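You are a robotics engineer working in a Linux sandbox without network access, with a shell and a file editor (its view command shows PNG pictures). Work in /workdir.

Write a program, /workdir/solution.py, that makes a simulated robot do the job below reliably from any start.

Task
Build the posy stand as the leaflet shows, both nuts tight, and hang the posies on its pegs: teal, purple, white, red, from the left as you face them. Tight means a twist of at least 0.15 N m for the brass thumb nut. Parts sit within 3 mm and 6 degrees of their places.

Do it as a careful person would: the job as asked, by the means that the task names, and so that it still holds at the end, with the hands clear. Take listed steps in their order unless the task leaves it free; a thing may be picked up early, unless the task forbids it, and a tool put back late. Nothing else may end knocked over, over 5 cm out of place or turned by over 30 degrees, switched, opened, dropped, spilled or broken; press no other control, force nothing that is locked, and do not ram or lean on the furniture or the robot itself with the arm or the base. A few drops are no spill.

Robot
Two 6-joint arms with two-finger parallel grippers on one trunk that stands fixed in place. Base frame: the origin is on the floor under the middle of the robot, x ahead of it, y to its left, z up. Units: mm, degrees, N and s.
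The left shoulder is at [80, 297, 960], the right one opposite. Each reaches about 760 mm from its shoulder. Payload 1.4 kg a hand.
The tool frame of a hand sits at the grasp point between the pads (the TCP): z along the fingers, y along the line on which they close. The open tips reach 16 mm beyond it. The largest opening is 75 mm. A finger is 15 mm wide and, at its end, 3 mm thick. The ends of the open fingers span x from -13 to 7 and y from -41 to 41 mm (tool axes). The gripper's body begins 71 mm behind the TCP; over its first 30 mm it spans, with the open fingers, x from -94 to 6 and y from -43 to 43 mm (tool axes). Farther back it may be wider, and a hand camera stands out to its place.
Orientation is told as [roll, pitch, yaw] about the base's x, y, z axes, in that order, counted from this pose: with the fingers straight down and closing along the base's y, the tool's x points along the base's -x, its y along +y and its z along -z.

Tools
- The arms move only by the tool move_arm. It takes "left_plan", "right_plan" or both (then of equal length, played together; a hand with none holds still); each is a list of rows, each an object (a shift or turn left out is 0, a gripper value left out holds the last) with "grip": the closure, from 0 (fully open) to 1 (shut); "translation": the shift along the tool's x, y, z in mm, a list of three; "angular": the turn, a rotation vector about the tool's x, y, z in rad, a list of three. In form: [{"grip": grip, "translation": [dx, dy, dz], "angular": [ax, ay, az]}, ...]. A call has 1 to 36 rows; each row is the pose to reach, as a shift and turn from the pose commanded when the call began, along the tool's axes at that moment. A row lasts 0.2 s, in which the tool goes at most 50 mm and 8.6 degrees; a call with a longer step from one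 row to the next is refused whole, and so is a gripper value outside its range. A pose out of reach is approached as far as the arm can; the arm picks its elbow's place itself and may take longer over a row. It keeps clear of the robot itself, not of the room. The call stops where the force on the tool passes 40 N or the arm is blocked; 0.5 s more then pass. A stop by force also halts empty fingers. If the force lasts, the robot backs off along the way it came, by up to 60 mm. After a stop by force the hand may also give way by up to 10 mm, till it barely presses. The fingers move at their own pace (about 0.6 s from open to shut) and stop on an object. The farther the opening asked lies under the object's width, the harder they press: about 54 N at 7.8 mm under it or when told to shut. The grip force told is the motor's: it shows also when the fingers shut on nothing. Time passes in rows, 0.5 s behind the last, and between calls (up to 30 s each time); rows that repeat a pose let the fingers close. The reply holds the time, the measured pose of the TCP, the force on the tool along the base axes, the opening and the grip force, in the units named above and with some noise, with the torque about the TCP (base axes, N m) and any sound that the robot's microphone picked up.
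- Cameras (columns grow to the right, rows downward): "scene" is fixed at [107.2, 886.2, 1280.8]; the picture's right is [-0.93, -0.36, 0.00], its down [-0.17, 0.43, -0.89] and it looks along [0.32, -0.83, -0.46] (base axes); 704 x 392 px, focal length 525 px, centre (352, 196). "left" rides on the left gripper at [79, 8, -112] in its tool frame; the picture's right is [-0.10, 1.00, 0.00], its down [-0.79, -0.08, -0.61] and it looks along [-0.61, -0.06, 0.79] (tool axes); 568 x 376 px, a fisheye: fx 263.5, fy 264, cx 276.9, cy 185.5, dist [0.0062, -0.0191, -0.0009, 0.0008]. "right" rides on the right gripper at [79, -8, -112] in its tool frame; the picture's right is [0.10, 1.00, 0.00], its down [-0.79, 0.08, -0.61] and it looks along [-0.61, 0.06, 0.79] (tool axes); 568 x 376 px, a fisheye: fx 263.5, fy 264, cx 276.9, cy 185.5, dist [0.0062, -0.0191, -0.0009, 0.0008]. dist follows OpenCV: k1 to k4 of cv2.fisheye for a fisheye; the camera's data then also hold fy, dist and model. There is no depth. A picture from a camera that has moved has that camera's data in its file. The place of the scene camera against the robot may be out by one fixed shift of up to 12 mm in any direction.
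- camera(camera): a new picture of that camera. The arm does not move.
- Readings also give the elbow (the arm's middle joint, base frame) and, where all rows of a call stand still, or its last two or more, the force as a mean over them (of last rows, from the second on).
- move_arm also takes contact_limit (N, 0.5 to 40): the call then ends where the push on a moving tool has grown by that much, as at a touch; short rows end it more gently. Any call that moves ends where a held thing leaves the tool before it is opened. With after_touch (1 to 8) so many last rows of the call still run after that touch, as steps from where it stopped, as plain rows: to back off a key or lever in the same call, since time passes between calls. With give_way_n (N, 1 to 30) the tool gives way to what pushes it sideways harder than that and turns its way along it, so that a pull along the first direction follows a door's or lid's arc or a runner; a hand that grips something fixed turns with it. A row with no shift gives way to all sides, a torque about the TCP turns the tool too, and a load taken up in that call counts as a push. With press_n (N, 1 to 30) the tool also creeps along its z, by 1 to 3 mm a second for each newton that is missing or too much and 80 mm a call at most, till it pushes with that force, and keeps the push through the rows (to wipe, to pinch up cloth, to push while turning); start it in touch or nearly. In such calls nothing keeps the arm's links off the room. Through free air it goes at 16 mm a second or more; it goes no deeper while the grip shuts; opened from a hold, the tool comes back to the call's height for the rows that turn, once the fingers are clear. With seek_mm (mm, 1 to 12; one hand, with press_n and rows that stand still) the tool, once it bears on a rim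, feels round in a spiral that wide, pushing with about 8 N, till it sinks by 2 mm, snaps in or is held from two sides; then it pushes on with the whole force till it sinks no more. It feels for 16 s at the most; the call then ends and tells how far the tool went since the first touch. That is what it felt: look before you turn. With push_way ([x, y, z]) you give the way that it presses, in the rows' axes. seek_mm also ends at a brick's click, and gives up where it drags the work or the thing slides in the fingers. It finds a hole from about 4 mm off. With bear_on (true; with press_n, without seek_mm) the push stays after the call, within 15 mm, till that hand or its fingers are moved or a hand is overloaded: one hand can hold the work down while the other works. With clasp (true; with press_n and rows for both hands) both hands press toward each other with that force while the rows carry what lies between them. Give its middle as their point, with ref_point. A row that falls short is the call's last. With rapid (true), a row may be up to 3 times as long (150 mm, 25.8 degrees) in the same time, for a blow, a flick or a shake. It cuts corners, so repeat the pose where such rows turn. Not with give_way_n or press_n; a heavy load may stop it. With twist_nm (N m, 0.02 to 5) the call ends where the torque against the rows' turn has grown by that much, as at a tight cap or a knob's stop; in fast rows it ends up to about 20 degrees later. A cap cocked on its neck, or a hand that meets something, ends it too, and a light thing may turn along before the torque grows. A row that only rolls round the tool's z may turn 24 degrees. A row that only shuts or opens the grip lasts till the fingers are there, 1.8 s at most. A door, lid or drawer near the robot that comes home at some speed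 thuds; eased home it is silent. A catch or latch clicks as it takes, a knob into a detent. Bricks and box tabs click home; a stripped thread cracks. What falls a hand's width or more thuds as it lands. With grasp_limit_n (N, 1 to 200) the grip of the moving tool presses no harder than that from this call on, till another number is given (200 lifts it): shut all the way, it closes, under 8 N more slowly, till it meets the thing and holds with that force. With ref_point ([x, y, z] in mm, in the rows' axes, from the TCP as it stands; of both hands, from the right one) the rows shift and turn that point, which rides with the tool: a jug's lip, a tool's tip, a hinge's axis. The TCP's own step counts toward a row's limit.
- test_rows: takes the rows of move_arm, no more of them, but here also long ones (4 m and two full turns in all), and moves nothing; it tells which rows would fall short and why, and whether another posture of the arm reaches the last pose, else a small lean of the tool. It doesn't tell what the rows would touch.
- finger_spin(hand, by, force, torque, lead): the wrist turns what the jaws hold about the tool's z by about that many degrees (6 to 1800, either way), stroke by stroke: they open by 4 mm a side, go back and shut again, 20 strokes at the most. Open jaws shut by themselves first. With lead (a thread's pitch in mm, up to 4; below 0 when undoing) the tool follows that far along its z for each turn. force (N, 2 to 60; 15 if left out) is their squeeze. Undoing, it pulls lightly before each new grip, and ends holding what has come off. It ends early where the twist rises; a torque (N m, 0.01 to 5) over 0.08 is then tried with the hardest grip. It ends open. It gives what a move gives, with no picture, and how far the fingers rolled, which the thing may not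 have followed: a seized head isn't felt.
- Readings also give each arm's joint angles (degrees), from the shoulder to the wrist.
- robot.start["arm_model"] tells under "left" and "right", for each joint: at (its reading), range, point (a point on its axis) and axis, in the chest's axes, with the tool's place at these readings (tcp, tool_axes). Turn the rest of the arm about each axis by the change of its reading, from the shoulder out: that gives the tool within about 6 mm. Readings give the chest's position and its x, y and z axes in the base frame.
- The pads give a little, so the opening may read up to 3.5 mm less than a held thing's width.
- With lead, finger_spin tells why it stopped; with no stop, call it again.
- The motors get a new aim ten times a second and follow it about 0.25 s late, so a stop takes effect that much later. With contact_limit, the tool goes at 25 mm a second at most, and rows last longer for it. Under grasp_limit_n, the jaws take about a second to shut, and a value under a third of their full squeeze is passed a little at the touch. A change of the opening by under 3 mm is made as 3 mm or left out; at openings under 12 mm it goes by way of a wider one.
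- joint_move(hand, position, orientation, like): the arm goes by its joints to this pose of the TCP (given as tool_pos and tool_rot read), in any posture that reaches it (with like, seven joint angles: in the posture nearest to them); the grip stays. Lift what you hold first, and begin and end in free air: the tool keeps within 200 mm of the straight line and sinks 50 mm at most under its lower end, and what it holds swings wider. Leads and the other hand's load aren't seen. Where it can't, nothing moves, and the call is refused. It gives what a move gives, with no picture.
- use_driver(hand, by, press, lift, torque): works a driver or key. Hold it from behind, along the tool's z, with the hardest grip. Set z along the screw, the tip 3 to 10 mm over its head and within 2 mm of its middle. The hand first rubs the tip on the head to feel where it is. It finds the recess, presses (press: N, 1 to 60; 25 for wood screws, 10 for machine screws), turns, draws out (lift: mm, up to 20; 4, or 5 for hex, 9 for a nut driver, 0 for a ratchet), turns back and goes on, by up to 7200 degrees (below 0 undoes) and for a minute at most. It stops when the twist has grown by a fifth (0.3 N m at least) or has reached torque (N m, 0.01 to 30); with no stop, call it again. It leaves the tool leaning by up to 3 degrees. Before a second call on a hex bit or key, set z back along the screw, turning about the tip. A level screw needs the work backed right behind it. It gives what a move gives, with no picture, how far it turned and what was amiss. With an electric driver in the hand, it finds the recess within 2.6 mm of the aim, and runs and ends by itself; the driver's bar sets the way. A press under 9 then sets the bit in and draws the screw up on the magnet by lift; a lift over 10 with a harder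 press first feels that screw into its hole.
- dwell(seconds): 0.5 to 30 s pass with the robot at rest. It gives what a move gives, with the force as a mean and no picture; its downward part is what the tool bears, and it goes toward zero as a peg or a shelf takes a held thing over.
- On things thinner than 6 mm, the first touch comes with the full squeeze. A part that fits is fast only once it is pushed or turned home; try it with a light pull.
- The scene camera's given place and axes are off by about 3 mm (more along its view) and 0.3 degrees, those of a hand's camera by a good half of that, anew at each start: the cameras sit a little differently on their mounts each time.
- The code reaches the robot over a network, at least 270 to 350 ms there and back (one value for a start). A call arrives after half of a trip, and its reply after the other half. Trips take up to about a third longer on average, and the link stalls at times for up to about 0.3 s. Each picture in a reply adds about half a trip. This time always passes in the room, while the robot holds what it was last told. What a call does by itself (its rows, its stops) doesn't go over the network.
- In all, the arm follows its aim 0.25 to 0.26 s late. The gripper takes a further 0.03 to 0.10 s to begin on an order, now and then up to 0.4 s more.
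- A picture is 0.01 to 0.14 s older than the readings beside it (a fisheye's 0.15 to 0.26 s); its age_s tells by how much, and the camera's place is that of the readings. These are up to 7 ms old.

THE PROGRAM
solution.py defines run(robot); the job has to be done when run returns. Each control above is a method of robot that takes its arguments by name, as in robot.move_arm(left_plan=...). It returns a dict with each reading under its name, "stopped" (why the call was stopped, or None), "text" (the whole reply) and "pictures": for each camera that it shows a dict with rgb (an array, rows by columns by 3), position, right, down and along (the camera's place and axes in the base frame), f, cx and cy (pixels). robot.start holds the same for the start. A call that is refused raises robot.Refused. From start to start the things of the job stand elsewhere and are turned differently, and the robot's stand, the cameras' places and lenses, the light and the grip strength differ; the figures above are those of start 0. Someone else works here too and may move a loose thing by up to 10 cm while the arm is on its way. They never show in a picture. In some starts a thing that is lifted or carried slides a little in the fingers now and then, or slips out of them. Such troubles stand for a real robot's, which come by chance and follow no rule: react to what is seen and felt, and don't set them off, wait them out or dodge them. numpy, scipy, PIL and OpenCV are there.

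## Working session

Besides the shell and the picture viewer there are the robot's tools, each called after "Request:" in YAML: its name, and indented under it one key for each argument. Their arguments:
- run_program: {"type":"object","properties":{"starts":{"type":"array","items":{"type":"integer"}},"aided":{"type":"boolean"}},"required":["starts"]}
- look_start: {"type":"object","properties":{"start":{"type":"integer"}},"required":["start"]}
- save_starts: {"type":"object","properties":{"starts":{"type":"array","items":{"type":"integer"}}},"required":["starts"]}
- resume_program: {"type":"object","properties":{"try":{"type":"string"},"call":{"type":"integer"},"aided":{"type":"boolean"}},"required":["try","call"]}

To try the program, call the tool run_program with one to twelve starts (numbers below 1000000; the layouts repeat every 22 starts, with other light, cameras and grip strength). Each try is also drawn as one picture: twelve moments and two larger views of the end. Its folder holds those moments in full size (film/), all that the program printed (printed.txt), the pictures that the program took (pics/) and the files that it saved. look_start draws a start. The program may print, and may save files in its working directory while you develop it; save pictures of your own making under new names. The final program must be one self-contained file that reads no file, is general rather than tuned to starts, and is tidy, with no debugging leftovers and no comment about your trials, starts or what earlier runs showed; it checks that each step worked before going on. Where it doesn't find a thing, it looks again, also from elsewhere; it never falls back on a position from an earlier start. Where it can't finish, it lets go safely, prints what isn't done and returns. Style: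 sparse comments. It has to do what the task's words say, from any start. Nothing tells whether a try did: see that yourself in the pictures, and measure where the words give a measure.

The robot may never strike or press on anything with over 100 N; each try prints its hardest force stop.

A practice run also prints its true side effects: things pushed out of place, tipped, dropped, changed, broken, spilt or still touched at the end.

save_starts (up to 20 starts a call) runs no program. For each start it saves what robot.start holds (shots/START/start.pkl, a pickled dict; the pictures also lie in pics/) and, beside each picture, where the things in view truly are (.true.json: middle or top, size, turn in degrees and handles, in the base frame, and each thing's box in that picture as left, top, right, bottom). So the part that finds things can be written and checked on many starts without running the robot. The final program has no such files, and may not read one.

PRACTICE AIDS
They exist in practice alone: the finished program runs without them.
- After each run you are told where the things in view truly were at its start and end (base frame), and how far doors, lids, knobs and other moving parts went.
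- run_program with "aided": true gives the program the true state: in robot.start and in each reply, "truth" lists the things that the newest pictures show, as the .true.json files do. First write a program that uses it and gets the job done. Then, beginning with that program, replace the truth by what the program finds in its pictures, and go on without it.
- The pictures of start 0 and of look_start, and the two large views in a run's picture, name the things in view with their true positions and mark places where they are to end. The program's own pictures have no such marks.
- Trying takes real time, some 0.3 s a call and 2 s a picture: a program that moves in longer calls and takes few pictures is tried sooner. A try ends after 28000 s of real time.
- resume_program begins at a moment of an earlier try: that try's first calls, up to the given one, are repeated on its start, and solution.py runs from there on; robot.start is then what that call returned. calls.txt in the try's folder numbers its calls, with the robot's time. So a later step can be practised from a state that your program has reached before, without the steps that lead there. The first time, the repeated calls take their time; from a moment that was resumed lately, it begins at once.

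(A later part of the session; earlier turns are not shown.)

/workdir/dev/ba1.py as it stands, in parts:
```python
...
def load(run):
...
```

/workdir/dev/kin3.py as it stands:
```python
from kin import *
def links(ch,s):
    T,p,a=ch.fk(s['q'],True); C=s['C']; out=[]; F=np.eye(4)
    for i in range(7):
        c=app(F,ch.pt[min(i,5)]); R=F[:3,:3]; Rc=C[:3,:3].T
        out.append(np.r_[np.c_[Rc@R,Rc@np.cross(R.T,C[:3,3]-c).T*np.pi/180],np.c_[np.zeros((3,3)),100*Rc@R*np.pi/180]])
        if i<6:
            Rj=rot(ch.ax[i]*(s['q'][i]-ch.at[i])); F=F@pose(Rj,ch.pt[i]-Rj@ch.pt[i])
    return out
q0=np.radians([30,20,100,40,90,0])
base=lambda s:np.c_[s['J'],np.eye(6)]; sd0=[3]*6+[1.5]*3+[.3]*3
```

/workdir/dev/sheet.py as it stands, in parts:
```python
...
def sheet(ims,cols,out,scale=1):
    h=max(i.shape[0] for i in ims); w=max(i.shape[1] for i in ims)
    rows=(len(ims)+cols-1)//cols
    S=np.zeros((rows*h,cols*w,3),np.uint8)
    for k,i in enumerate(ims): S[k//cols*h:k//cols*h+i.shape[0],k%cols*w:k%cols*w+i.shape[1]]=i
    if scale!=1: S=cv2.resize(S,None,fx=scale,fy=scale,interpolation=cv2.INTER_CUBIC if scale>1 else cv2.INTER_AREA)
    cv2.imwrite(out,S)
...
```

```bash
cd /workdir; cat dev/fit1.py; cat dev/fit0.py; cat dev/cam.py; cat dev/rb.py; cat dev/sheet.py
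```

```text
from cam import *
def unit(v): return v/np.maximum(np.linalg.norm(v,axis=-1,keepdims=True),1e-12)
RIM,CREASE,HOLE=0,1,2
class O:
    def __init__(s,eye): s.eye=eye; s.rows=[]; s.boxes=[]
    def add(s,P,D,I,k,v=True):
        n=len(P); s.rows.append(np.c_[P,np.broadcast_to(D,P.shape),np.broadcast_to(I,P.shape),np.full(n,k),np.broadcast_to(v,n)])
    def seg(s,p,q,I,k,n,v=True,pad=0.15):
        p=np.array(p,float);q=np.array(q,float)
        s.add(p+(q-p)*np.linspace(pad,1-pad,n)[:,None],unit(q-p),I,k,v)
    def box(s,lo,hi,n,skip=()):
        s.boxes.append((np.array(lo,float),np.array(hi,float)))
        for k,(p,q,n1,n2) in enumerate(box_edges(lo,hi)):
            if k in skip: continue
            a,b=(s.eye-p)@n1,(s.eye-p)@n2; r=np.linalg.norm(s.eye-(p+q)/2)
            s.seg(p,q,-n1-n2,CREASE if min(a,b)>0 else RIM,n[k//4],max(a,b)>0 and not 0<min(a,b)<0.12*r,0.04 if n[k//4]>8 else 0.2)
    def circ(s,c,r,k,n,v=True):
        a=np.arange(n)*2*np.pi/n; u=np.c_[np.cos(a),np.sin(a),0*a]
        s.add(np.array(c)+r*u,np.c_[-u[:,1],u[:,0],0*a],-u,k,v if not callable(v) else v(u))
    def rod(s,p,q,r,n,tip=True):
        p=np.array(p,float);q=np.array(q,float); d=unit(q-p); w=unit(np.cross(d,s.eye-p))
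        for g in(-1,1): s.seg(p+g*r*w,q+g*r*w,-g*w,RIM,n)
        if tip: s.add((q+0*w)[None],w,-d,RIM)
    def torus(s,c,R,r,n):
        a=np.arange(n)*2*np.pi/n; u=np.c_[np.cos(a),np.sin(a),0*a]; t=np.c_[-u[:,1],u[:,0],0*a]
        P=np.array(c)+R*u; w=unit(np.cross(t,s.eye-P))
        for g in(-1,1): s.add(P+g*r*w,t,-g*w,RIM,u[:,0]>-0.7)
    def out(s):
        M=np.vstack(s.rows); V=M[:,10]>0
        for lo,hi in s.boxes: V=V&~hidden(M[:,:3],s.eye,lo,hi)
        return M[:,:3],M[:,3:6],M[:,6:9],M[:,9].astype(int),V
def hidden(P,eye,lo,hi,m=0.3):
    d=eye-P; d=np.where(np.abs(d)<1e-9,1e-9,d)
    a=(lo+m-P)/d;b=(hi-m-P)/d
    t0=np.minimum(a,b).max(1);t1=np.maximum(a,b).min(1)
    return (t0<t1)&(t1>0)&(t0<1)
DIM=dict(bl=160,bw=45,sx=135,sy=0,ss=7.3,pw=11,pt=20,pb=200,tw=7.2,sr=2.5,pl=229,rl=152,rw=11,rh=22,hx=135,hr=3.4,g1=30,g2=90,gy=45,gz0=11,gz1=17,gr=2,nr=12,nh=2.5,nz=14,oR=12.5,orr=2,ox=54,oz=0,st=6.5)
SOLID=dict(base=([-160,-45,0],[160,45,26]),post=([20,-11,-11],[200,11,11]),rail=([-152,-11,0],[152,11,22]),posy=([-69,-22,-11],[20,22,11]),nut=([-10,-10,0],[10,10,14]))
def model(kind,eye,d):
    o=O(eye)
    if kind=='base':
        o.box([-d['bl'],-d['bw'],0],[d['bl'],d['bw'],26],(30,10,3))
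        for g in(-1,1):
            c=np.array([g*d['sx'],d['sy'],26]); k=d['ss']*np.array([[-1,-1,0],[1,-1,0],[1,1,0],[-1,1,0]])
            for i in range(4): o.seg(c+k[i],c+k[(i+1)%4],-k[i]-k[(i+1)%4],HOLE,3,eye[2]>26,0.25)
    if kind=='post':
        w=d['pw'];t=d['tw']
        o.box([d['pt'],-w,-w],[d['pb'],w,w],(20,4,4))
        o.box([0,-t,-t],[d['pt'],t,t],(3,3,3),skip=(6,7,9,11)[:0]+(5,7,10,11))
        o.rod([d['pb'],0,0],[d['pl'],0,0],d['sr'],4)
    if kind=='rail':
        o.box([-d['rl'],-d['rw'],0],[d['rl'],d['rw'],d['rh']],(30,4,3))
        for g in(-1,1):
            o.circ([g*d['hx'],0,d['rh']],d['hr'],HOLE,8,eye[2]>d['rh'])
            for x in(d['g1'],d['g2']): o.rod([g*x,-d['rw'],d['gz0']],[g*x,-d['gy'],d['gz1']],d['gr'],4)
    if kind=='nut':
        o.circ([0,0,d['nz']],d['nr'],RIM,20,lambda u:u@eye<12); o.circ([0,0,0],d['nr'],RIM,20,lambda u:u@eye>12); o.circ([0,0,d['nz']],d['nh'],HOLE,8)
    if kind=='posy':
        o.torus([d['ox'],0,d['oz']],d['oR'],d['orr'],20)
        o.rod([10,0,0],[38,0,0],d['st'],6,False)
    return o.out()
from fit0 import obj_pose,grip_mask
def bilinear(img,uv):
    sh=uv.shape[:-1]; m=uv.reshape(-1,sh[-1],2).astype(np.float32)
    return cv2.remap(img,m,None,cv2.INTER_LINEAR,borderMode=cv2.BORDER_REPLICATE).reshape(sh+img.shape[2:])
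class View:
    def __init__(s,p,mask=None):
        s.lens=Lens(p); rgb=p['rgb'].astype(np.float32); s.raw=p['rgb']
        b=cv2.blur(rgb,(5,5))[::4,::4].reshape(-1,3); b=b[(b.min(1)>70)&(b.max(1)<240)]
        c=np.log(b/b.mean(1,keepdims=True)); m=np.zeros(3)
        for r in(0.2,0.1,0.05,0.04):
            k=np.linalg.norm(c-m,axis=1)<r
            if k.sum()>50: m=np.median(c[k],0)
        s.rgb=cv2.GaussianBlur(rgb/np.exp(m).astype(np.float32),(0,0),0.5)
        s.warm=(s.rgb[...,0]-s.rgb[...,2])/(s.rgb[...,0]+s.rgb[...,2]+20)
        s.mask=np.zeros(rgb.shape[:2],bool) if mask is None else mask
        s.wood=np.clip((s.warm-0.03)/0.08,0,1).astype(np.float32)
    def ok(s,uv):
        h,w=s.mask.shape; i=np.clip(uv.astype(int),0,[w-1,h-1])
        return (uv[:,0]>3)&(uv[:,0]<w-4)&(uv[:,1]>3)&(uv[:,1]<h-4)&~s.mask[i[:,1],i[:,0]]
    def edges(s,uv,nrm,kind,R):
        t=np.arange(-R-2,R+2.01,0.5); tan=np.c_[-nrm[:,1],nrm[:,0]]
        p=sum(bilinear(s.rgb,uv[:,None]+t[None,:,None]*nrm[:,None]+k*tan[:,None]) for k in(-1,0,1))/3
        lum=p.mean(2); wl=p[...,0]-p[...,2]; w=wl/(p[...,0]+p[...,2]+20)
        d=lambda a,k:a[:,4+k:a.shape[1]-4+k]-a[:,4-k:a.shape[1]-4-k]
        t=t[4:-4]; norm=lum.mean(1,keepdims=True)+20
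        g=np.hypot(d(lum,1),1.5*d(wl,1))/norm
        gate=np.where(kind[:,None]==RIM,0.15+np.clip(d(w,3)/0.08,0,1),np.where(kind[:,None]==HOLE,0.05+np.clip(-d(lum,3)/norm/0.15,0,1),0.6))
        pk=np.zeros_like(g,bool); pk[:,1:-1]=(g[:,1:-1]>=g[:,:-2])&(g[:,1:-1]>g[:,2:])
        q=np.clip(g/0.08,0,1)*gate*pk
        i=np.clip(np.argmax(q*(0.6+np.minimum(g,0.3))*np.exp(-0.5*(t/(0.8*R))**2),1),1,len(t)-2); r=np.arange(len(i))
        a,b,c=g[r,i-1],g[r,i],g[r,i+1]
        return t[i]+0.5*np.clip(0.5*(a-c)/np.minimum(a-2*b+c,-1e-9),-1,1),q[r,i]
def delta(x): return pose(rot(x[3:6]/100),x[:3])
def logd(E): return np.r_[E[:3,3],100*rotvec(E[:3,:3])]
def samples(view,kind,X,dim,others=()):
    eye=inv(X)[:3,3]; P,D,I,K,V=model(kind,eye,dim); Pc=app(X,P); L=view.lens; uv=L.proj(Pc)
    V=V&view.ok(uv)&(Pc[:,2]>0.35*np.linalg.norm(Pc,axis=1))
    for k2,X2 in others:
        Y=inv(X2); lo,hi=SOLID[k2]; V&=~hidden(app(Y,Pc),Y[:3,3],np.array(lo),np.array(hi),-1.5)
    Pc,uv,K=Pc[V],uv[V],K[V]
    G=np.stack([(L.proj(Pc+0.01*e)-uv)/0.01 for e in np.eye(3)],2)
    t=np.einsum('nij,nj->ni',G,D[V]@X[:3,:3].T); n=unit(np.c_[t[:,1],-t[:,0]])
    n*=np.sign((np.einsum('nij,nj->ni',G,I[V]@X[:3,:3].T)*n).sum(1))[:,None]
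    J=np.concatenate([G,np.cross(Pc[:,None],G)/100],2)
    return dict(uv=uv,n=n,K=K,J=J,V=V,P=P,eye=eye,sc=np.linalg.norm(t,axis=1))
def coarse(view,S,J,rng,sig=(5,3.5,2.5,1.5,1.2,1.0),N=1200):
    k=S['K']==RIM; uv,n,J=S['uv'][k],S['n'][k],J[k]; w=np.minimum(S['sc'][k],1)
    if len(uv)>220:
        i=rng.choice(len(uv),220,False); uv,n,J,w=uv[i],n[i],J[i],w[i]
    m=J.shape[2]; mu=np.zeros(m); Lc=np.eye(m); J2=J.reshape(-1,m)
    best=mu[None]
    for it,sg in enumerate(sig):
        img=cv2.GaussianBlur(view.wood,(0,0),sg*0.7)
        x=best[rng.integers(len(best),size=N)]+rng.standard_normal((N,m))@Lc.T; x[:len(best)]=best
        u=uv+(x@J2.T).reshape(N,-1,2)
        sc=((bilinear(img,u+n*sg)-bilinear(img,u-n*sg))@w)/w.sum()-0.004*(x**2).sum(1)
        o=np.argsort(-sc)[:30]; best=x[o]
        Hh=J2.T@J2/len(uv); Lc=np.linalg.cholesky(np.linalg.inv(Hh/(0.6*sg)**2+np.eye(m)*4))
    return best[0],sc[o[0]]
from cam import *
import scipy.sparse as sp
def unit(v): return v/np.maximum(np.linalg.norm(v,axis=-1,keepdims=True),1e-12)
class O:
    def __init__(s,eye): s.eye=eye; s.P=[]; s.D=[]; s.V=[]; s.boxes=[]
    def add(s,P,D,v=True):
        s.P.append(P); s.D.append(np.broadcast_to(D,P.shape)); s.V.append(np.broadcast_to(v,len(P)))
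    def seg(s,p,q,n,v=True,pad=0.08):
        p=np.array(p,float);q=np.array(q,float)
        s.add(p+(q-p)*np.linspace(pad,1-pad,n)[:,None],unit(q-p),v)
    def box(s,lo,hi,n,skip=()):
        s.boxes.append((np.array(lo,float),np.array(hi,float)))
        for k,(p,q,n1,n2) in enumerate(box_edges(lo,hi)):
            e=unit(s.eye-(p+q)/2); a,b=e@n1,e@n2
            v=max(a,b)>0 and k not in skip
            if min(a,b)>0 and min(a,b)<0.2: v=False
            if 0<max(a,b)<0.2 : v=False if min(a,b)>0 else v
            s.seg(p,q,n[k//4],v,0.04 if n[k//4]>8 else 0.2)
    def circ(s,c,r,n,v=True):
        a=np.arange(n)*2*np.pi/n; u=np.c_[np.cos(a),np.sin(a),0*a]
        s.add(np.array(c)+r*u,np.c_[-u[:,1],u[:,0],0*a],v if not callable(v) else v(u))
    def rod(s,p,q,r,n):
        p=np.array(p,float);q=np.array(q,float); d=unit(q-p); w=unit(np.cross(d,s.eye-p))
        for g in(-1,1): s.seg(p+g*r*w,q+g*r*w,n,True,0.15)
        s.add((q+0*w)[None],w)
    def torus(s,c,R,r,n):
        a=np.arange(n)*2*np.pi/n; u=np.c_[np.cos(a),np.sin(a),0*a]; t=np.c_[-u[:,1],u[:,0],0*a]
        P=np.array(c)+R*u; w=unit(np.cross(t,s.eye-P))
        for g in(-1,1): s.add(P+g*r*w,t,u[:,0]>-0.7)
    def out(s):
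        P=np.vstack(s.P);V=np.concatenate(s.V)
        for lo,hi in s.boxes: V=V&~hidden(P,s.eye,lo,hi)
        return P,np.vstack(s.D),V
def hidden(P,eye,lo,hi,m=0.3):
    d=eye-P; d=np.where(np.abs(d)<1e-9,1e-9,d)
    a=(lo+m-P)/d;b=(hi-m-P)/d
    t0=np.minimum(a,b).max(1);t1=np.maximum(a,b).min(1)
    return (t0<t1)&(t1>0)&(t0<1)
DIM=dict(bl=160,bw=45,sx=135,sy=0,ss=7.5,pw=11,pt=20,pb=197,tw=7.5,sr=3,pl=229,rl=152,rw=11,rh=22,hx=135,hr=4,g1=30,g2=90,gy=45,gz0=11,gz1=16,gr=2.3,nr=12,nh=3,nz=14,oR=13,orr=2,ox=54,oz=0,st=6.5)
def model(kind,eye,d):
    o=O(eye)
    if kind=='base':
        o.box([-d['bl'],-d['bw'],0],[d['bl'],d['bw'],26],(40,10,3),skip=(0,2,4,5))
        for g in(-1,1):
            c=np.array([g*d['sx'],d['sy'],26]); k=d['ss']*np.array([[-1,-1,0],[1,-1,0],[1,1,0],[-1,1,0]])
            for i in range(4): o.seg(c+k[i],c+k[(i+1)%4],4,eye[2]>26,0.2)
    if kind=='post':
        w=d['pw'];t=d['tw']
        o.box([d['pt'],-w,-w],[d['pb'],w,w],(25,4,4),skip=(0,2,4,5))
        o.box([0,-t,-t],[d['pt'],t,t],(4,3,3),skip=(0,2,4,5,6,7,9,11))
        o.rod([d['pb'],0,0],[d['pl'],0,0],d['sr'],5)
    if kind=='rail':
        o.box([-d['rl'],-d['rw'],0],[d['rl'],d['rw'],d['rh']],(40,4,3),skip=(0,2,4,5))
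        for g in(-1,1):
            o.circ([g*d['hx'],0,d['rh']],d['hr'],10,eye[2]>d['rh'])
            for x in(d['g1'],d['g2']): o.rod([g*x,-d['rw'],d['gz0']],[g*x,-d['gy'],d['gz1']],d['gr'],5)
    if kind=='nut':
        o.circ([0,0,d['nz']],d['nr'],20); o.circ([0,0,d['nz']],d['nh'],8)
    if kind=='posy':
        o.torus([d['ox'],0,d['oz']],d['oR'],d['orr'],20)
        w=unit(np.cross([1,0,0],eye-[25,0,0]))
        for g in(-1,1): o.seg(np.array([12,0,0])+g*d['st']*w,np.array([36,0,0])+g*d['st']*w,6)
    return o.out()
def obj_pose(t):
    n=t['name'];c=np.array(t['centre']);y=t['yaw']
    if 'base' in n: return 'base',pose(rz(y),c-[0,0,13])
    if 'square post' in n: return 'post',pose(rz(y+90),c)@pose(None,[-114.5,0,0])
    if 'rail' in n: return 'rail',pose(rz(y),c-[0,0,11])@pose(None,[0,17,0])
    if 'thumb' in n: return 'nut',pose(None,c-[0,0,7])
    if n.endswith('posy'): return 'posy',pose(rz(y+90),c)
    return None,None
def edges(img,uv,nrm,R):
    s=np.arange(-R-1,R+1.01,0.5); tan=np.c_[-nrm[:,1],nrm[:,0]]
    prof=0
    for k in(-1,0,1):
        m=(uv[:,None]+s[None,:,None]*nrm[:,None]+k*tan[:,None]).astype(np.float32)
        prof=prof+cv2.remap(img,m[...,0],m[...,1],cv2.INTER_LINEAR,borderMode=cv2.BORDER_REPLICATE)/3
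    g=np.linalg.norm(prof[:,2:]-prof[:,:-2],axis=2); s=s[1:-1]
    sc=np.minimum(g,0.25)**0.7*np.exp(-0.5*(s/(0.7*R))**2)
    pk=np.zeros_like(g,bool); pk[:,1:-1]=(g[:,1:-1]>=g[:,:-2])&(g[:,1:-1]>g[:,2:])
    i=np.clip(np.argmax(sc*pk,1),1,len(s)-2); r=np.arange(len(i))
    a,b,c=g[r,i-1],g[r,i],g[r,i+1]
    off=s[i]+0.5*np.clip(0.5*(a-c)/np.minimum(a-2*b+c,-1e-9),-1,1)
    return off,b*pk[r,i]
def prep(rgb):
    L=np.log(cv2.GaussianBlur(rgb.astype(np.float32),(0,0),0.6)+12)
    return np.dstack([L.mean(2),2.5*(L[...,0]-L[...,2])/1.41,2.5*(L[...,1]-(L[...,0]+L[...,2])/2)/1.22]).astype(np.float32)
def grip_mask(shots):
    g=np.max([s['rgb'].max(2) for s in shots],0)
    sd=np.std([s['rgb'].max(2).astype(float) for s in shots],0)
    m=(np.percentile([s['rgb'].max(2) for s in shots],85,axis=0)<75).astype(np.uint8)
    return cv2.dilate(cv2.morphologyEx(m,cv2.MORPH_CLOSE,np.ones((7,7))),np.ones((9,9)))>0
from geo import *
class Lens:
    def __init__(s,p):
        s.f=np.array([p['f'],p.get('fy',p['f'])]); s.c=np.array([p['cx'],p['cy']]); s.k=p.get('dist') if p.get('model')=='fisheye' else None
    def proj(s,P):
        P=np.asarray(P,float)
        if s.k is None: return P[...,:2]/np.maximum(P[...,2:],1e-3)*s.f+s.c
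        r=np.maximum(np.hypot(P[...,0],P[...,1]),1e-9); t=np.arctan2(r,P[...,2]); u=np.minimum(t,1.5)**2
        d=t*(1+u*(s.k[0]+u*(s.k[1]+u*(s.k[2]+u*s.k[3]))))
        return P[...,:2]*(d/r)[...,None]*s.f+s.c
    def ray(s,uv):
        m=(np.asarray(uv,float)-s.c)/s.f
        if s.k is None:
            v=np.concatenate([m,np.ones_like(m[...,:1])],-1); return v/np.linalg.norm(v,axis=-1,keepdims=True)
        d=np.maximum(np.linalg.norm(m,axis=-1),1e-9); t=d.copy()
        for _ in range(8):
            u=np.minimum(t,1.5)**2; t=d/(1+u*(s.k[0]+u*(s.k[1]+u*(s.k[2]+u*s.k[3]))))
        return np.concatenate([m*(np.sin(t)/d)[...,None],np.cos(t)[...,None]],-1)
def box_edges(lo,hi):
    E=[]
    for a in range(3):
        b,c=(a+1)%3,(a+2)%3
        for sb in (0,1):
            for sc in (0,1):
                p=np.array(lo,float); p[b]=(lo,hi)[sb][b]; p[c]=(lo,hi)[sc][c]; q=p.copy(); q[a]=hi[a]
                E.append((p,q,np.eye(3)[b]*(2*sb-1),np.eye(3)[c]*(2*sc-1)))
    return E
def truth_pose(t):
    R=rz(t['yaw'])@rx(t['tilt'])
    return pose(R,t['centre'])
def draw_box(im,lens,C,T,size,col,sc=1):
    s=np.array(size)/2; X=inv(C)@T; eye=inv(X)[:3,3]
    for p,q,n1,n2 in box_edges(-s,s):
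        if (eye-p)@n1>0 or (eye-p)@n2>0:
            P=app(X,np.linspace(p,q,20))
            if P[:,2].min()<5: continue
            cv2.polylines(im,[np.int32(((lens.proj(P)+0.5)*sc-0.5)*16)],False,col,1,cv2.LINE_AA,4)
import numpy as np, cv2, pickle
from geo import *
class Rec:
    def __init__(s,robot):
        s.r=robot; s.last=dict(robot.start); s.shots=[]
        s.ch={h:Chain(robot.start['arm_model'][h]) for h in ('left','right')}
    def call(s,name,**k):
        try: r=getattr(s.r,name)(**k)
        except s.r.Refused as e:
            print('REFUSED',name,e); return None
        if 'left_tool_pos' in r: s.last=r
        if r.get('stopped'): print('stopped',name,r['stopped'])
        return r
    def T(s,h): return pose(tool_R(*s.last[h+'_tool_rot']),s.last[h+'_tool_pos'])
    def jm(s,h,p,o): return s.call('joint_move',hand=h,position=[float(x) for x in p],orientation=[float(x) for x in o])
    def shot(s,cam,tag=''):
        r=s.call('camera',camera=cam)
        d=dict(r['pictures'][cam]); d['cam']=cam; d['tag']=tag; d['truth']=r.get('truth')
        d['read']={k:v for k,v in s.last.items() if k not in('pictures','truth','text')}
        s.shots.append(d); return d
    def save(s,n='shots.pkl'):
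        pickle.dump({'start':s.r.start,'shots':s.shots},open(n,'wb'))
    def rows(s,h,T,step=25,astep=6,grip=None,n=None):
        D=inv(s.T(h))@T; v=rotvec(D[:3,:3]); t=D[:3,3]
        n=n or max(1,int(np.ceil(max(np.linalg.norm(t)/step,np.degrees(np.linalg.norm(v))/astep))))
        n=min(n,36)
        rows=[{'translation':list(map(float,t*k/n)),'angular':list(map(float,v*k/n))} for k in range(1,n+1)]
        if grip is not None:
            for r in rows: r['grip']=grip
        return rows
    def go(s,h,p,o,step=25,grip=None,**k):
        T=pose(tool_R(*o) if len(np.shape(o))==1 else o,p)
        return s.call('move_arm',**{h+'_plan':s.rows(h,T,step,grip=grip)},**k)
    def grip(s,h,g,**k): return s.call('move_arm',**{h+'_plan':[{'grip':g}]},**k)
    def st(s,h,tag=''):
        l=s.last; print(tag,h,l['t'],l[h+'_tool_pos'],l[h+'_tool_rot'],'F',l[h+'_contact_force'],'M',l[h+'_ft_torque'],'w',l[h+'_gripper_width'],l[h+'_grasp_force'])
import sys,pickle,cv2,numpy as np
def sheet(ims,cols,out,scale=1):
    h=max(i.shape[0] for i in ims); w=max(i.shape[1] for i in ims)
    rows=(len(ims)+cols-1)//cols
    S=np.zeros((rows*h,cols*w,3),np.uint8)
    for k,i in enumerate(ims): S[k//cols*h:k//cols*h+i.shape[0],k%cols*w:k%cols*w+i.shape[1]]=i
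    if scale!=1: S=cv2.resize(S,None,fx=scale,fy=scale,interpolation=cv2.INTER_CUBIC if scale>1 else cv2.INTER_AREA)
    cv2.imwrite(out,S)
if __name__=='__main__':
    d=pickle.load(open(sys.argv[1]+'/shots.pkl','rb'))['shots']
    idx=eval(sys.argv[2]); ims=[]
    for i in idx:
        im=d[i]['rgb'][:,:,::-1].copy(); cv2.putText(im,f"{i} {d[i]['cam']} {d[i]['tag']}",(5,im.shape[0]-8),0,0.6,(0,255,255),1); ims.append(im)
    sheet(ims,int(sys.argv[3]),'/workdir/view/a.png',float(sys.argv[4]) if len(sys.argv)>4 else 1)
```

```bash
cd /workdir; ls runs/008_start22/pics | head -30; cat dev/kin4.py; cat dev/geo.py; cat runs/008_start22/calls.txt | head -20; python3 -c "
import pickle
d=pickle.load(open('shots/0/start.pkl','rb'))
print(d.keys()); print(d['arm_model']['left']); print({k:(v if k!='rgb' else v.shape) for k,v in d['pictures']['left'].items()})
"; cat shots/0/pics/000_scene.true.json | head -c 3000
```

```text
000_left.json
000_left.png
000_right.json
000_right.png
000_scene.json
000_scene.png
005_left.json
005_left.png
008_left.json
008_left.png
012_left.json
012_left.png
from kin3 import *
base=lambda s:np.c_[s['J'],s['L'][0],np.eye(6)]; sd0=[3]*6+[10]*3+[2,2,0.01]+[1.5]*3+[.3]*3
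for run in ('006_start1','006_start4','006_start9','006_start19'):
    for h in ('left','right'):
        d,ch=data(run,h)
        for s in d: s['L']=links(ch,s)
        print(run,h)
        for name,feat,sd in [('off',lambda s:np.zeros((6,0)),[]),
             ('g',lambda s:(s['J']*s['g'])[:,1:],[1]*5),
             ('back',lambda s:np.c_[s['J']*np.sign(s['dq'])],[1]*6),
             ('gsign',lambda s:(s['J']*np.tanh(s['g']/0.03))[:,3:],[1]*3),
             ('gain',lambda s:s['J']*(s['q']-q0),[2]*6),
             ]:
            x,r,chi=solve(d,lambda s:np.c_[base(s),feat(s)],sd0+sd,floor=(0.15,0.05))
            print('   ',name,f'{np.median(chi):.1f}',*((1.48*np.median(np.abs(r),0)*[1,1,1,.573,.573,.573],x) if name=='off' else (x[18:],)))
import numpy as np, cv2
DOWN = np.diag([-1.0, 1.0, -1.0])
def rot(v):
    return cv2.Rodrigues(np.asarray(v, float))[0]
def rotvec(R):
    from scipy.spatial.transform import Rotation
    return Rotation.from_matrix(R).as_rotvec()
def rx(d): return rot([np.radians(d),0,0])
def ry(d): return rot([0,np.radians(d),0])
def rz(d): return rot([0,0,np.radians(d)])
def pose(R=None,p=(0,0,0)):
    T=np.eye(4)
    if R is not None: T[:3,:3]=R
    T[:3,3]=p
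    return T
def inv(T):
    return pose(T[:3,:3].T,-T[:3,:3].T@T[:3,3])
def app(T,P): return np.asarray(P,float)@T[:3,:3].T+T[:3,3]
def tool_R(roll,pitch,yaw): return rz(yaw)@ry(pitch)@rx(roll)@DOWN
def rpy(R):
    M=R@DOWN
    return np.degrees([np.arctan2(M[2,1],M[2,2]),np.arcsin(np.clip(-M[2,0],-1,1)),np.arctan2(M[1,0],M[0,0])])
class Chain:
    def __init__(s,m,chest=(0,0,960)):
        k=[0,1,3,4,5,6]
        s.at=np.radians(np.array(m['at'])[k]); s.lim=np.radians(np.array(m['range'])[k])
        s.pt=np.array(m['point'])[k]+chest; s.ax=np.array(m['axis'])[k]; s.ax/=np.linalg.norm(s.ax,axis=1)[:,None]
        U,_,Vt=np.linalg.svd(np.array(m['tool_axes']).T)
        s.T0=pose(U@Vt,np.array(m['tcp'])+chest)
    def fk(s,q,full=False):
        T=np.eye(4); pts=[];axs=[]
        for i in range(6):
            pts.append(app(T,s.pt[i])); axs.append(T[:3,:3]@s.ax[i])
            R=rot(s.ax[i]*(q[i]-s.at[i])); T=T@pose(R,s.pt[i]-R@s.pt[i])
        T=T@s.T0
        return (T,np.array(pts),np.array(axs)) if full else T
    def ik(s,T,q=None,margin=0.03):
        q=s.at.copy() if q is None else q.copy()
        for _ in range(60):
            F,p,a=s.fk(q,True)
            e=np.r_[T[:3,3]-F[:3,3],200*rotvec(T[:3,:3]@F[:3,:3].T)]
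            if np.abs(e).max()<0.05: break
            J=np.r_[np.cross(a,F[:3,3]-p).T,200*a.T]
            d=np.linalg.solve(J.T@J+100*np.eye(6),J.T@e)
            q=np.clip(q+d*min(1,0.4/np.abs(d).max()),s.lim[:,0]+margin,s.lim[:,1]-margin)
        return q,np.linalg.norm(e)
def q6(a): return np.radians(np.array(a)[[0,1,3,4,5,6]])
def cam_pose(p):
    U,_,Vt=np.linalg.svd(np.array([p['right'],p['down'],p['along']]).T)
    return pose(U@Vt,p['position'])
1 1.8 s joint_move
2 3.5 s joint_move
3 5.3 s dwell
4 5.6 s camera
5 7.0 s joint_move
6 8.8 s dwell
7 9.1 s camera
8 10.4 s joint_move
9 12.2 s dwell
10 12.5 s camera
11 14.1 s move_arm
12 15.5 s joint_move
13 17.3 s move_arm
14 19.1 s move_arm
15 20.9 s move_arm
16 22.8 s move_arm
17 24.6 s move_arm
18 29.4 s move_arm
19 34.2 s move_arm
20 39.0 s move_arm
dict_keys(['stopped', 'text', 't', 'left_tool_pos', 'left_tool_rot', 'left_contact_force', 'left_ft_torque', 'left_gripper_width', 'left_grasp_force', 'left_joint angles', 'left_elbow', 'right_tool_pos', 'right_tool_rot', 'right_contact_force', 'right_ft_torque', 'right_gripper_width', 'right_grasp_force', 'right_joint angles', 'right_elbow', 'chest position', 'chest axes', 'pictures', 'arm_model'])
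{'at': [9.42, 17.19, 0.0, 87.23, 75.39, 90.22, 9.52], 'range': [[-148.0, 173.0], [-88.0, 118.0], [0.0, 0.0], [2.0, 175.0], [-88.0, 88.0], [2.0, 178.0], [-118.0, 118.0]], 'point': [[60.0, 300.0, -40.9], [79.7, 296.7, 0.0], [79.7, 296.7, 0.0], [156.7, 283.9, 252.2], [405.5, 242.7, 249.3], [444.7, 236.2, 175.5], [405.9, 242.8, 140.0]], 'axis': [[0.0, 0.0, -1.0], [0.1636, 0.9865, 0.0], [0.0, 0.0, 0.0], [0.1636, 0.9865, 0.0], [0.1636, 0.9865, 0.0], [0.9865, -0.1636, 0.0033], [-0.0039, -0.0033, 1.0]], 'slides': [False, False, False, False, False, False, False], 'tcp': [362.4, 243.1, 8.9], 'tool_axes': [[-1.0, -0.0019, -0.0039], [-0.0019, 1.0, 0.0032], [0.0039, 0.0033, -1.0]]}
{'position': array([ 283.2,  250.7, 1081. ]), 'right': array([0.095 , 0.9955, 0.0026]), 'down': array([ 0.7839, -0.0764,  0.6162]), 'along': array([ 0.6137, -0.0566, -0.7876]), 'f': 263.5, 'cx': 276.9, 'cy': 185.5, 'fy': 264.0, 'dist': array([ 0.0062, -0.0191, -0.0009,  0.0008]), 'model': 'fisheye', 'age_s': 0.206, 'rgb': (376, 568, 3)}
{"time_s": 0.0, "things": [{"name": "stand base", "centre": [591.0, 94.0, 753.0], "size": [320.0, 90.0, 26.0], "yaw": -112.0, "tilt": 0, "foot_top_z": [740.0, 766.0], "box": [182, 181, 338, 267]}, {"name": "square post", "centre": [564.0, 312.0, 751.0], "size": [22.0, 22.0, 229.0], "yaw": -92.0, "tilt": 90, "foot_top_z": [740.0, 762.0], "box": [159, 267, 278, 310]}, {"name": "square post", "centre": [567.0, 411.0, 751.0], "size": [22.0, 22.0, 229.0], "yaw": -85.0, "tilt": 90, "foot_top_z": [740.0, 762.0], "box": [109, 305, 248, 348]}, {"name": "peg rail", "centre": [374.0, 285.0, 751.0], "size": [304.0, 56.0, 22.0], "yaw": 84.0, "tilt": 0, "foot_top_z": [740.0, 762.0], "box": [276, 251, 384, 382]}, {"name": "teal posy", "centre": [512.0, -221.0, 751.0], "size": [48.0, 22.0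, 138.0], "yaw": -103.0, "tilt": 90, "foot_top_z": [740.0, 762.0], "box": [336, 157, 382, 175]}, {"name": "purple posy", "centre": [355.0, -191.0, 751.0], "size": [48.0, 22.0, 138.0], "yaw": -90.0, "tilt": 90, "foot_top_z": [740.0, 762.0], "box": [389, 174, 448, 191]}, {"name": "white posy", "centre": [301.0, -83.0, 751.0], "size": [48.0, 22.0, 138.0], "yaw": -87.0, "tilt": 90, "foot_top_z": [740.0, 762.0], "box": [398, 198, 464, 218]}, {"name": "red posy", "centre": [593.0, -115.0, 751.0], "size": [48.0, 22.0, 138.0], "yaw": -93.0, "tilt": 90, "foot_top_z": [740.0, 762.0], "box": [283, 171, 327, 188]}, {"name": "brass thumb nut", "centre": [248.0, 217.0, 747.0], "size": [24.0, 24.0, 14.0], "yaw": 11.0, "tilt": 0, "foot_top_z": [740.0, 754.0], "box": [410, 290, 425, 304]}, {"name": "brass thumb nut", "centre": [333.0, 9.0, 747.0], "size": [24.0, 24.0, 14.0], "yaw": -55.0, "tilt": 0, "foot_top_z": [740.0, 754.0], "box": [396, 220, 409, 230]}, {"name": "red berry cluster", "centre": [522.0, 567.0, 766.0], "size": [49.0, 49.0, 44.0], "yaw": 169.0, "tilt": 0, "foot_top_z": [744.0, 788.0], "box": [112, 387, 137, 392]}, {"name": "teal succulent", "centre": [600.0, 567.0, 765.0], "size": [50.0, 50.0, 41.0], "yaw": -117.0, "tilt": 0, "foot_top_z": [744.0, 785.0], "box": [51, 371, 93, 392]}]}
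```

View /workdir/start0/pics/000_scene.png

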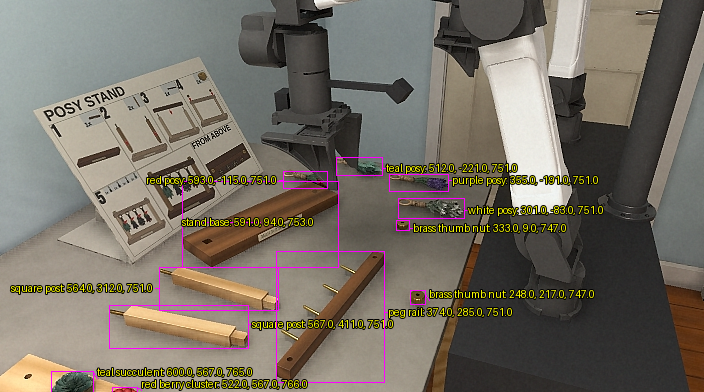

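```bash
cd /workdir; python3 -c "
import cv2,numpy as np
ims=[cv2.imread('runs/008_start22/pics/%s_left.png'%k) for k in ('005','008','012')]
ims=[cv2.resize(i,None,fx=1.6,fy=1.6,interpolation=cv2.INTER_CUBIC) for i in ims]
cv2.imwrite('view/a.png',np.vstack([np.hstack(ims[:2]),np.hstack([ims[2],ims[2]*0])]))
"
```

```text
(no output)
```

View /workdir/view/a.png

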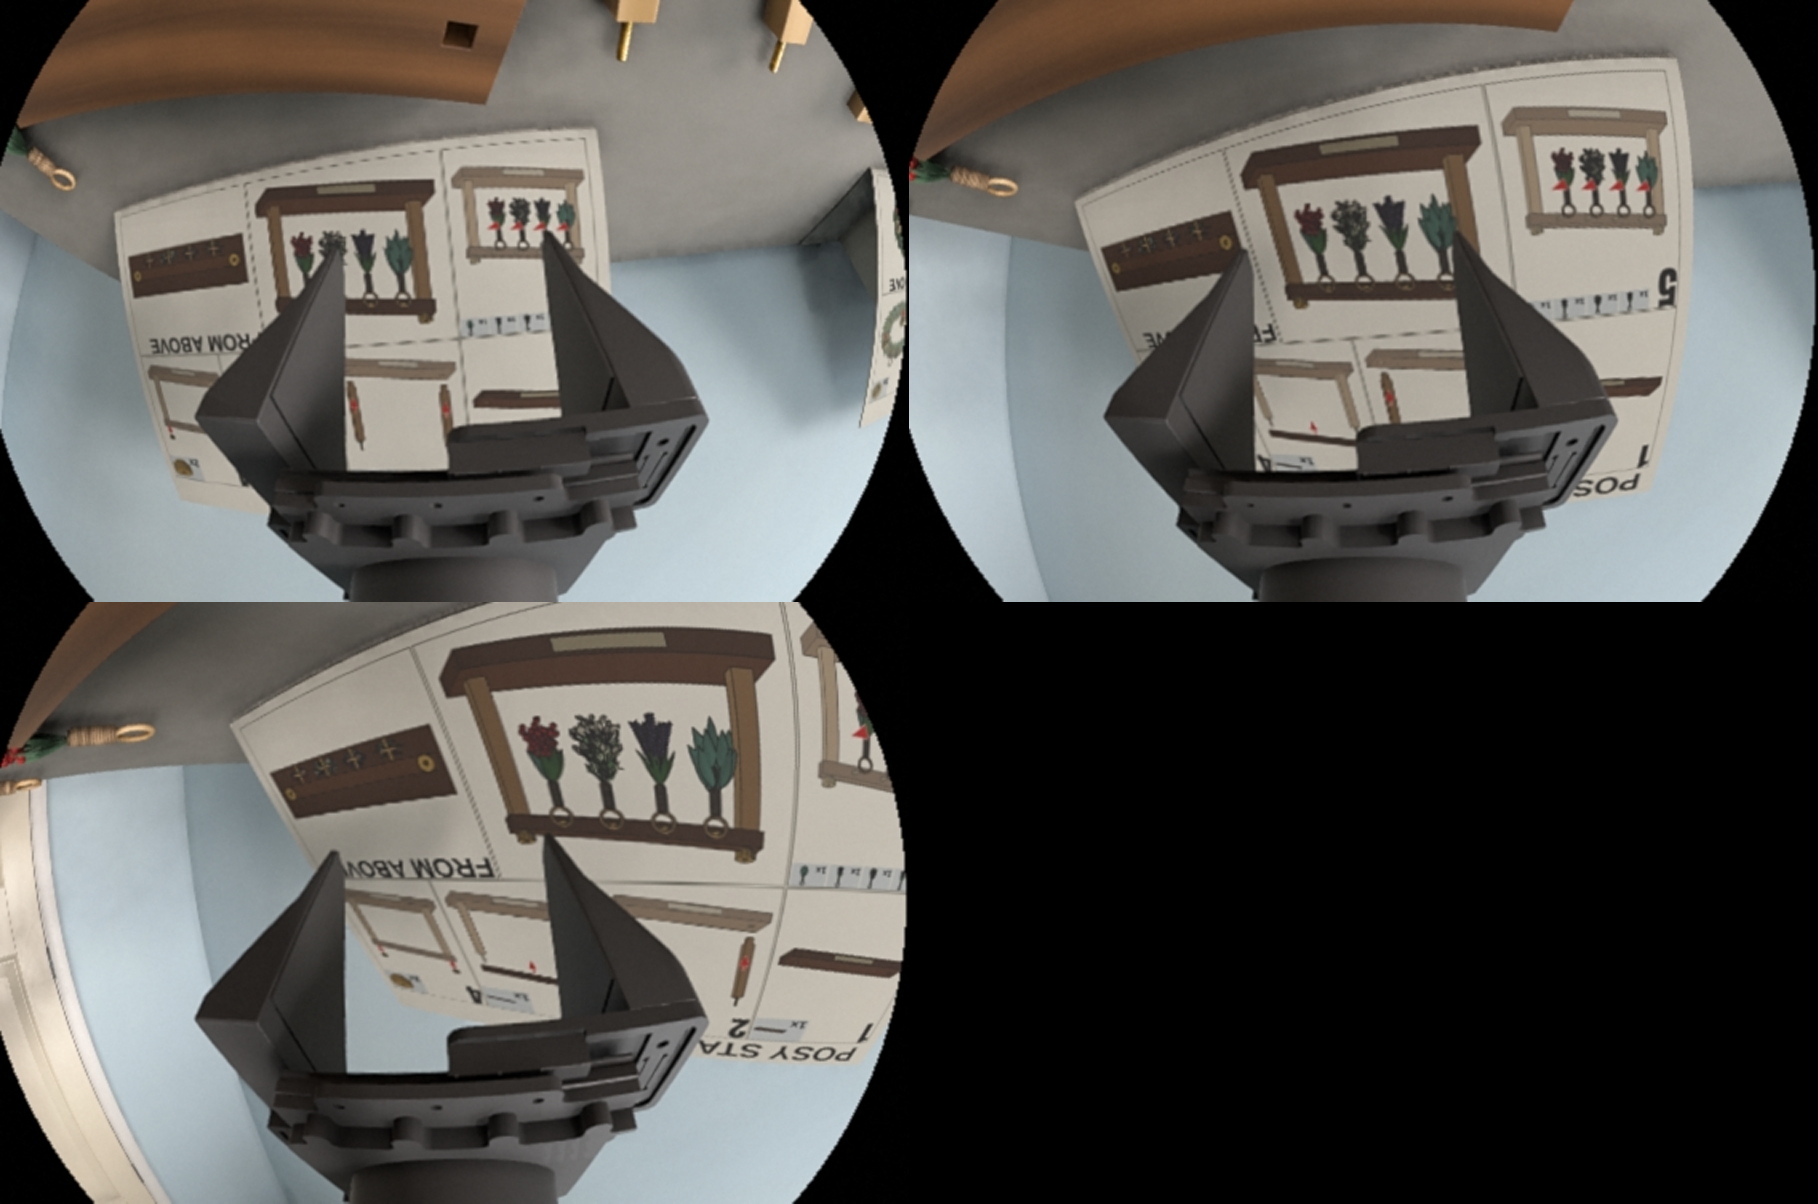

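```bash
cd /workdir; python3 -c "
import cv2,numpy as np
a=cv2.imread('runs/008_start22/pics/012_left.png')[::-1,::-1]
b=a[376-150:376-60,568-300:568-160]
c=a[376-175:376-10,568-500:568-265]
cv2.imwrite('view/a.png',np.vstack([cv2.resize(b,(940,604),interpolation=cv2.INTER_CUBIC),cv2.resize(c,None,fx=4,fy=4,interpolation=cv2.INTER_CUBIC)]))
"
```

```text
(no output)
```

View /workdir/view/a.png

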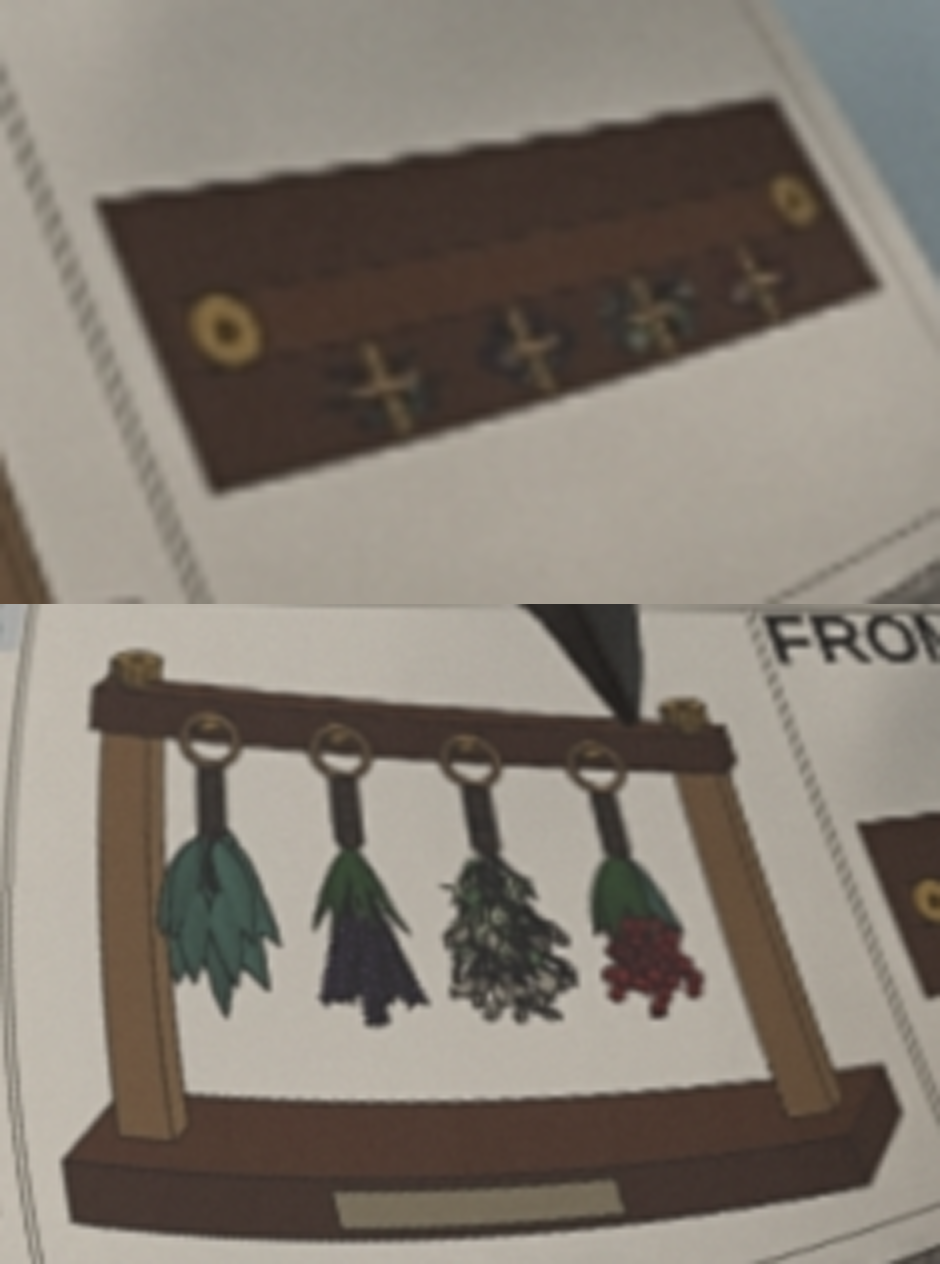

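```bash
cd /workdir; cat > dev/lay.py <<'E'
import json,glob,numpy as np,cv2,sys
sys.path.insert(0,'/workdir/dev')
from sheet import sheet
def things(s):
    T={}
    for f in sorted(glob.glob(f'/workdir/shots/{s}/pics/*.true.json')):
        for t in json.load(open(f))['things']: T[(t['name'],tuple(t['centre']))]=t
    return list(T.values())
def layout(k):
    T={}
    for s in (k,k+22):
        for t in things(s):
            if not any(n==t['name'] and np.hypot(*(np.array(c)-t['centre'])[:2])<15 for n,c in T): T[(t['name'],tuple(t['centre']))]=t
    return list(T.values())
if __name__=='__main__':
    ims=[]
    for k in range(22):
        im=np.full((250,330,3),255,np.uint8); P=lambda p:np.int32(np.c_[165-(p[:,1]-100)/3.6,250-p[:,0]/3.6])
        for x in (200,400,600,800): cv2.polylines(im,[P(np.array([[x,-600],[x,800]]))],False,(220,220,220))
        cv2.polylines(im,[P(np.array([[0,0],[900,0]]))],False,(220,220,220))
        for y in(-300,300): cv2.circle(im,tuple(map(int,P(np.array([[60,y]]))[0])),4,(0,0,0),-1)
        L=layout(k)
        for t in L:
            s=t['size']; sx,sy=(s[0],s[2]) if t['tilt']==90 else s[:2]
            a=np.radians(t['yaw']); R=np.array([[np.cos(a),-np.sin(a)],[np.sin(a),np.cos(a)]])
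            c=np.array([[-1,-1],[1,-1],[1,1],[-1,1]])*[sx/2,sy/2]@R.T+t['centre'][:2]
            n=t['name']; col=(160,160,0) if n=='teal posy' else (200,0,160) if n=='purple posy' else (120,120,120) if n=='white posy' else (0,0,255) if n=='red posy' else (0,170,220) if 'nut' in n or 'post' in n else (20,60,120) if 'rail' in n or 'base' in n else (0,200,0)
            cv2.polylines(im,[P(c)],True,col,1)
            if 'rail' in n or 'base' in n: cv2.polylines(im,[P(c[:2])],True,col,3)
        cv2.putText(im,f'{k} n={len(L)}',(3,14),0,0.5,(0,0,0)); cv2.rectangle(im,(0,0),(329,249),(0,0,0)); ims.append(im)
    sheet(ims,5,'/workdir/view/a.png')
E
python3 dev/lay.py; cat runs/008_start22/printed.txt | tail -32 | cut -c1-260
```

```text
    [ 1.01 -1.16  0.13 -0.17  0.27 -0.45  0.23  0.39 -0.17]
    [ 0.51 -0.56 -0.77 -0.09  0.26 -0.23  0.06  0.12  0.33]
    [-0.49  0.84 -1.57  0.07  0.08  0.27 -0.27 -0.09  0.15]
    [-0.39  0.64 -0.97  0.05  0.03  0.27 -0.32 -0.07  0.12]
play [-0.39  0.64 -0.97  0.05  0.03  0.27 -0.32 -0.07  0.12]
    [-0.12  0.63 -2.46  0.05  0.25 -0.36  0.82 -0.05  0.25]
    [ 0.28 -0.27 -0.06  0.01  0.08  0.04 -0.27 -0.08  0.07]
    [-0.22  0.73 -0.26  0.12 -0.05  0.3  -0.41 -0.19  0.07]
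    [-0.62  0.03 -0.26 -0.03 -0.05  0.3  -0.38  0.07 -0.34]
    [ 0.08  0.23  0.64  0.01 -0.09 -0.03  0.11  0.08 -0.09]
play [ 0.08  0.23  0.64  0.01 -0.09 -0.03  0.11  0.08 -0.09]
30 [ 0.8  -0.4   2.3  -0.04 -0.32  0.02  0.    0.16 -0.12] [-0.43, 0.41, 0.56] [0.01, -0.01, 0.01]
45 [ 1.3  -0.8   7.   -0.05 -0.89 -0.19  0.69  0.2  -0.23] [-1.28, 0.48, 4.24] [0.03, 0.02, 0.04]
55 [ 1.6  -0.9  16.1  -0.04 -2.06 -0.52  2.19  0.16 -0.12] [-2.82, 1.99, 8.02] [0.06, 0.07, 0.03]
65 [ 1.7  -0.6  25.3   0.   -3.35 -0.65  3.61  0.18 -0.18] [-3.9, 2.1, 12.44] [0.06, 0.11, 0.01]
75 [ 1.4  -0.8  34.4  -0.04 -4.63 -0.81  5.14  0.16 -0.12] [-6.51, 3.99, 17.2] [0.06, 0.13, 0.05]
85 [ 1.6  -1.   43.6  -0.04 -5.81 -1.17  6.89  0.15 -0.13] [-7.99, 4.84, 22.11] [0.07, 0.11, 0.02]
30 [ 0.7  -2.1   3.7  -0.15 -0.4  -0.41  0.75 -0.05 -0.24] [-1.01, -0.1, 2.72] [0.0, 0.03, 0.01]
45 [ 0.5  -1.6  17.2  -0.2  -2.62 -0.37  2.8   0.12  0.25] [-5.59, 0.26, 10.66] [0.03, 0.16, -0.01]
55 [ 0.4  -1.8  26.3  -0.57 -3.97 -0.44  4.25  1.03  0.48] [-9.65, 1.12, 16.49] [-0.01, 0.15, -0.01]
65 [ 0.   -2.6  35.1  -1.22 -5.12 -0.71  5.9   2.45  1.05] [-14.4, 1.59, 22.75] [0.02, 0.16, 0.04]
75 [ 0.   -3.   44.3  -1.57 -6.49 -0.81  7.45  3.19  1.76] [-17.81, 1.56, 28.12] [0.02, 0.21, 0.02]
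stopped move_arm stopped in row 5 (left hand): the force on the tool passed its limit at 41 N (the readings are from after the stop); the commanded pose is now the measured one
Traceback (most recent call last):
  File "solution.py", line 41, in run
    send(line(shift(0,0,-z)@T0,4,4),'push'); print(z,err(S['cmd']),R.last['left_mean force'],R.last['left_ft_torque'])
                                                                   ~~~~~~^^^^^^^^^^^^^^^^^^^
KeyError: 'left_mean force'
```

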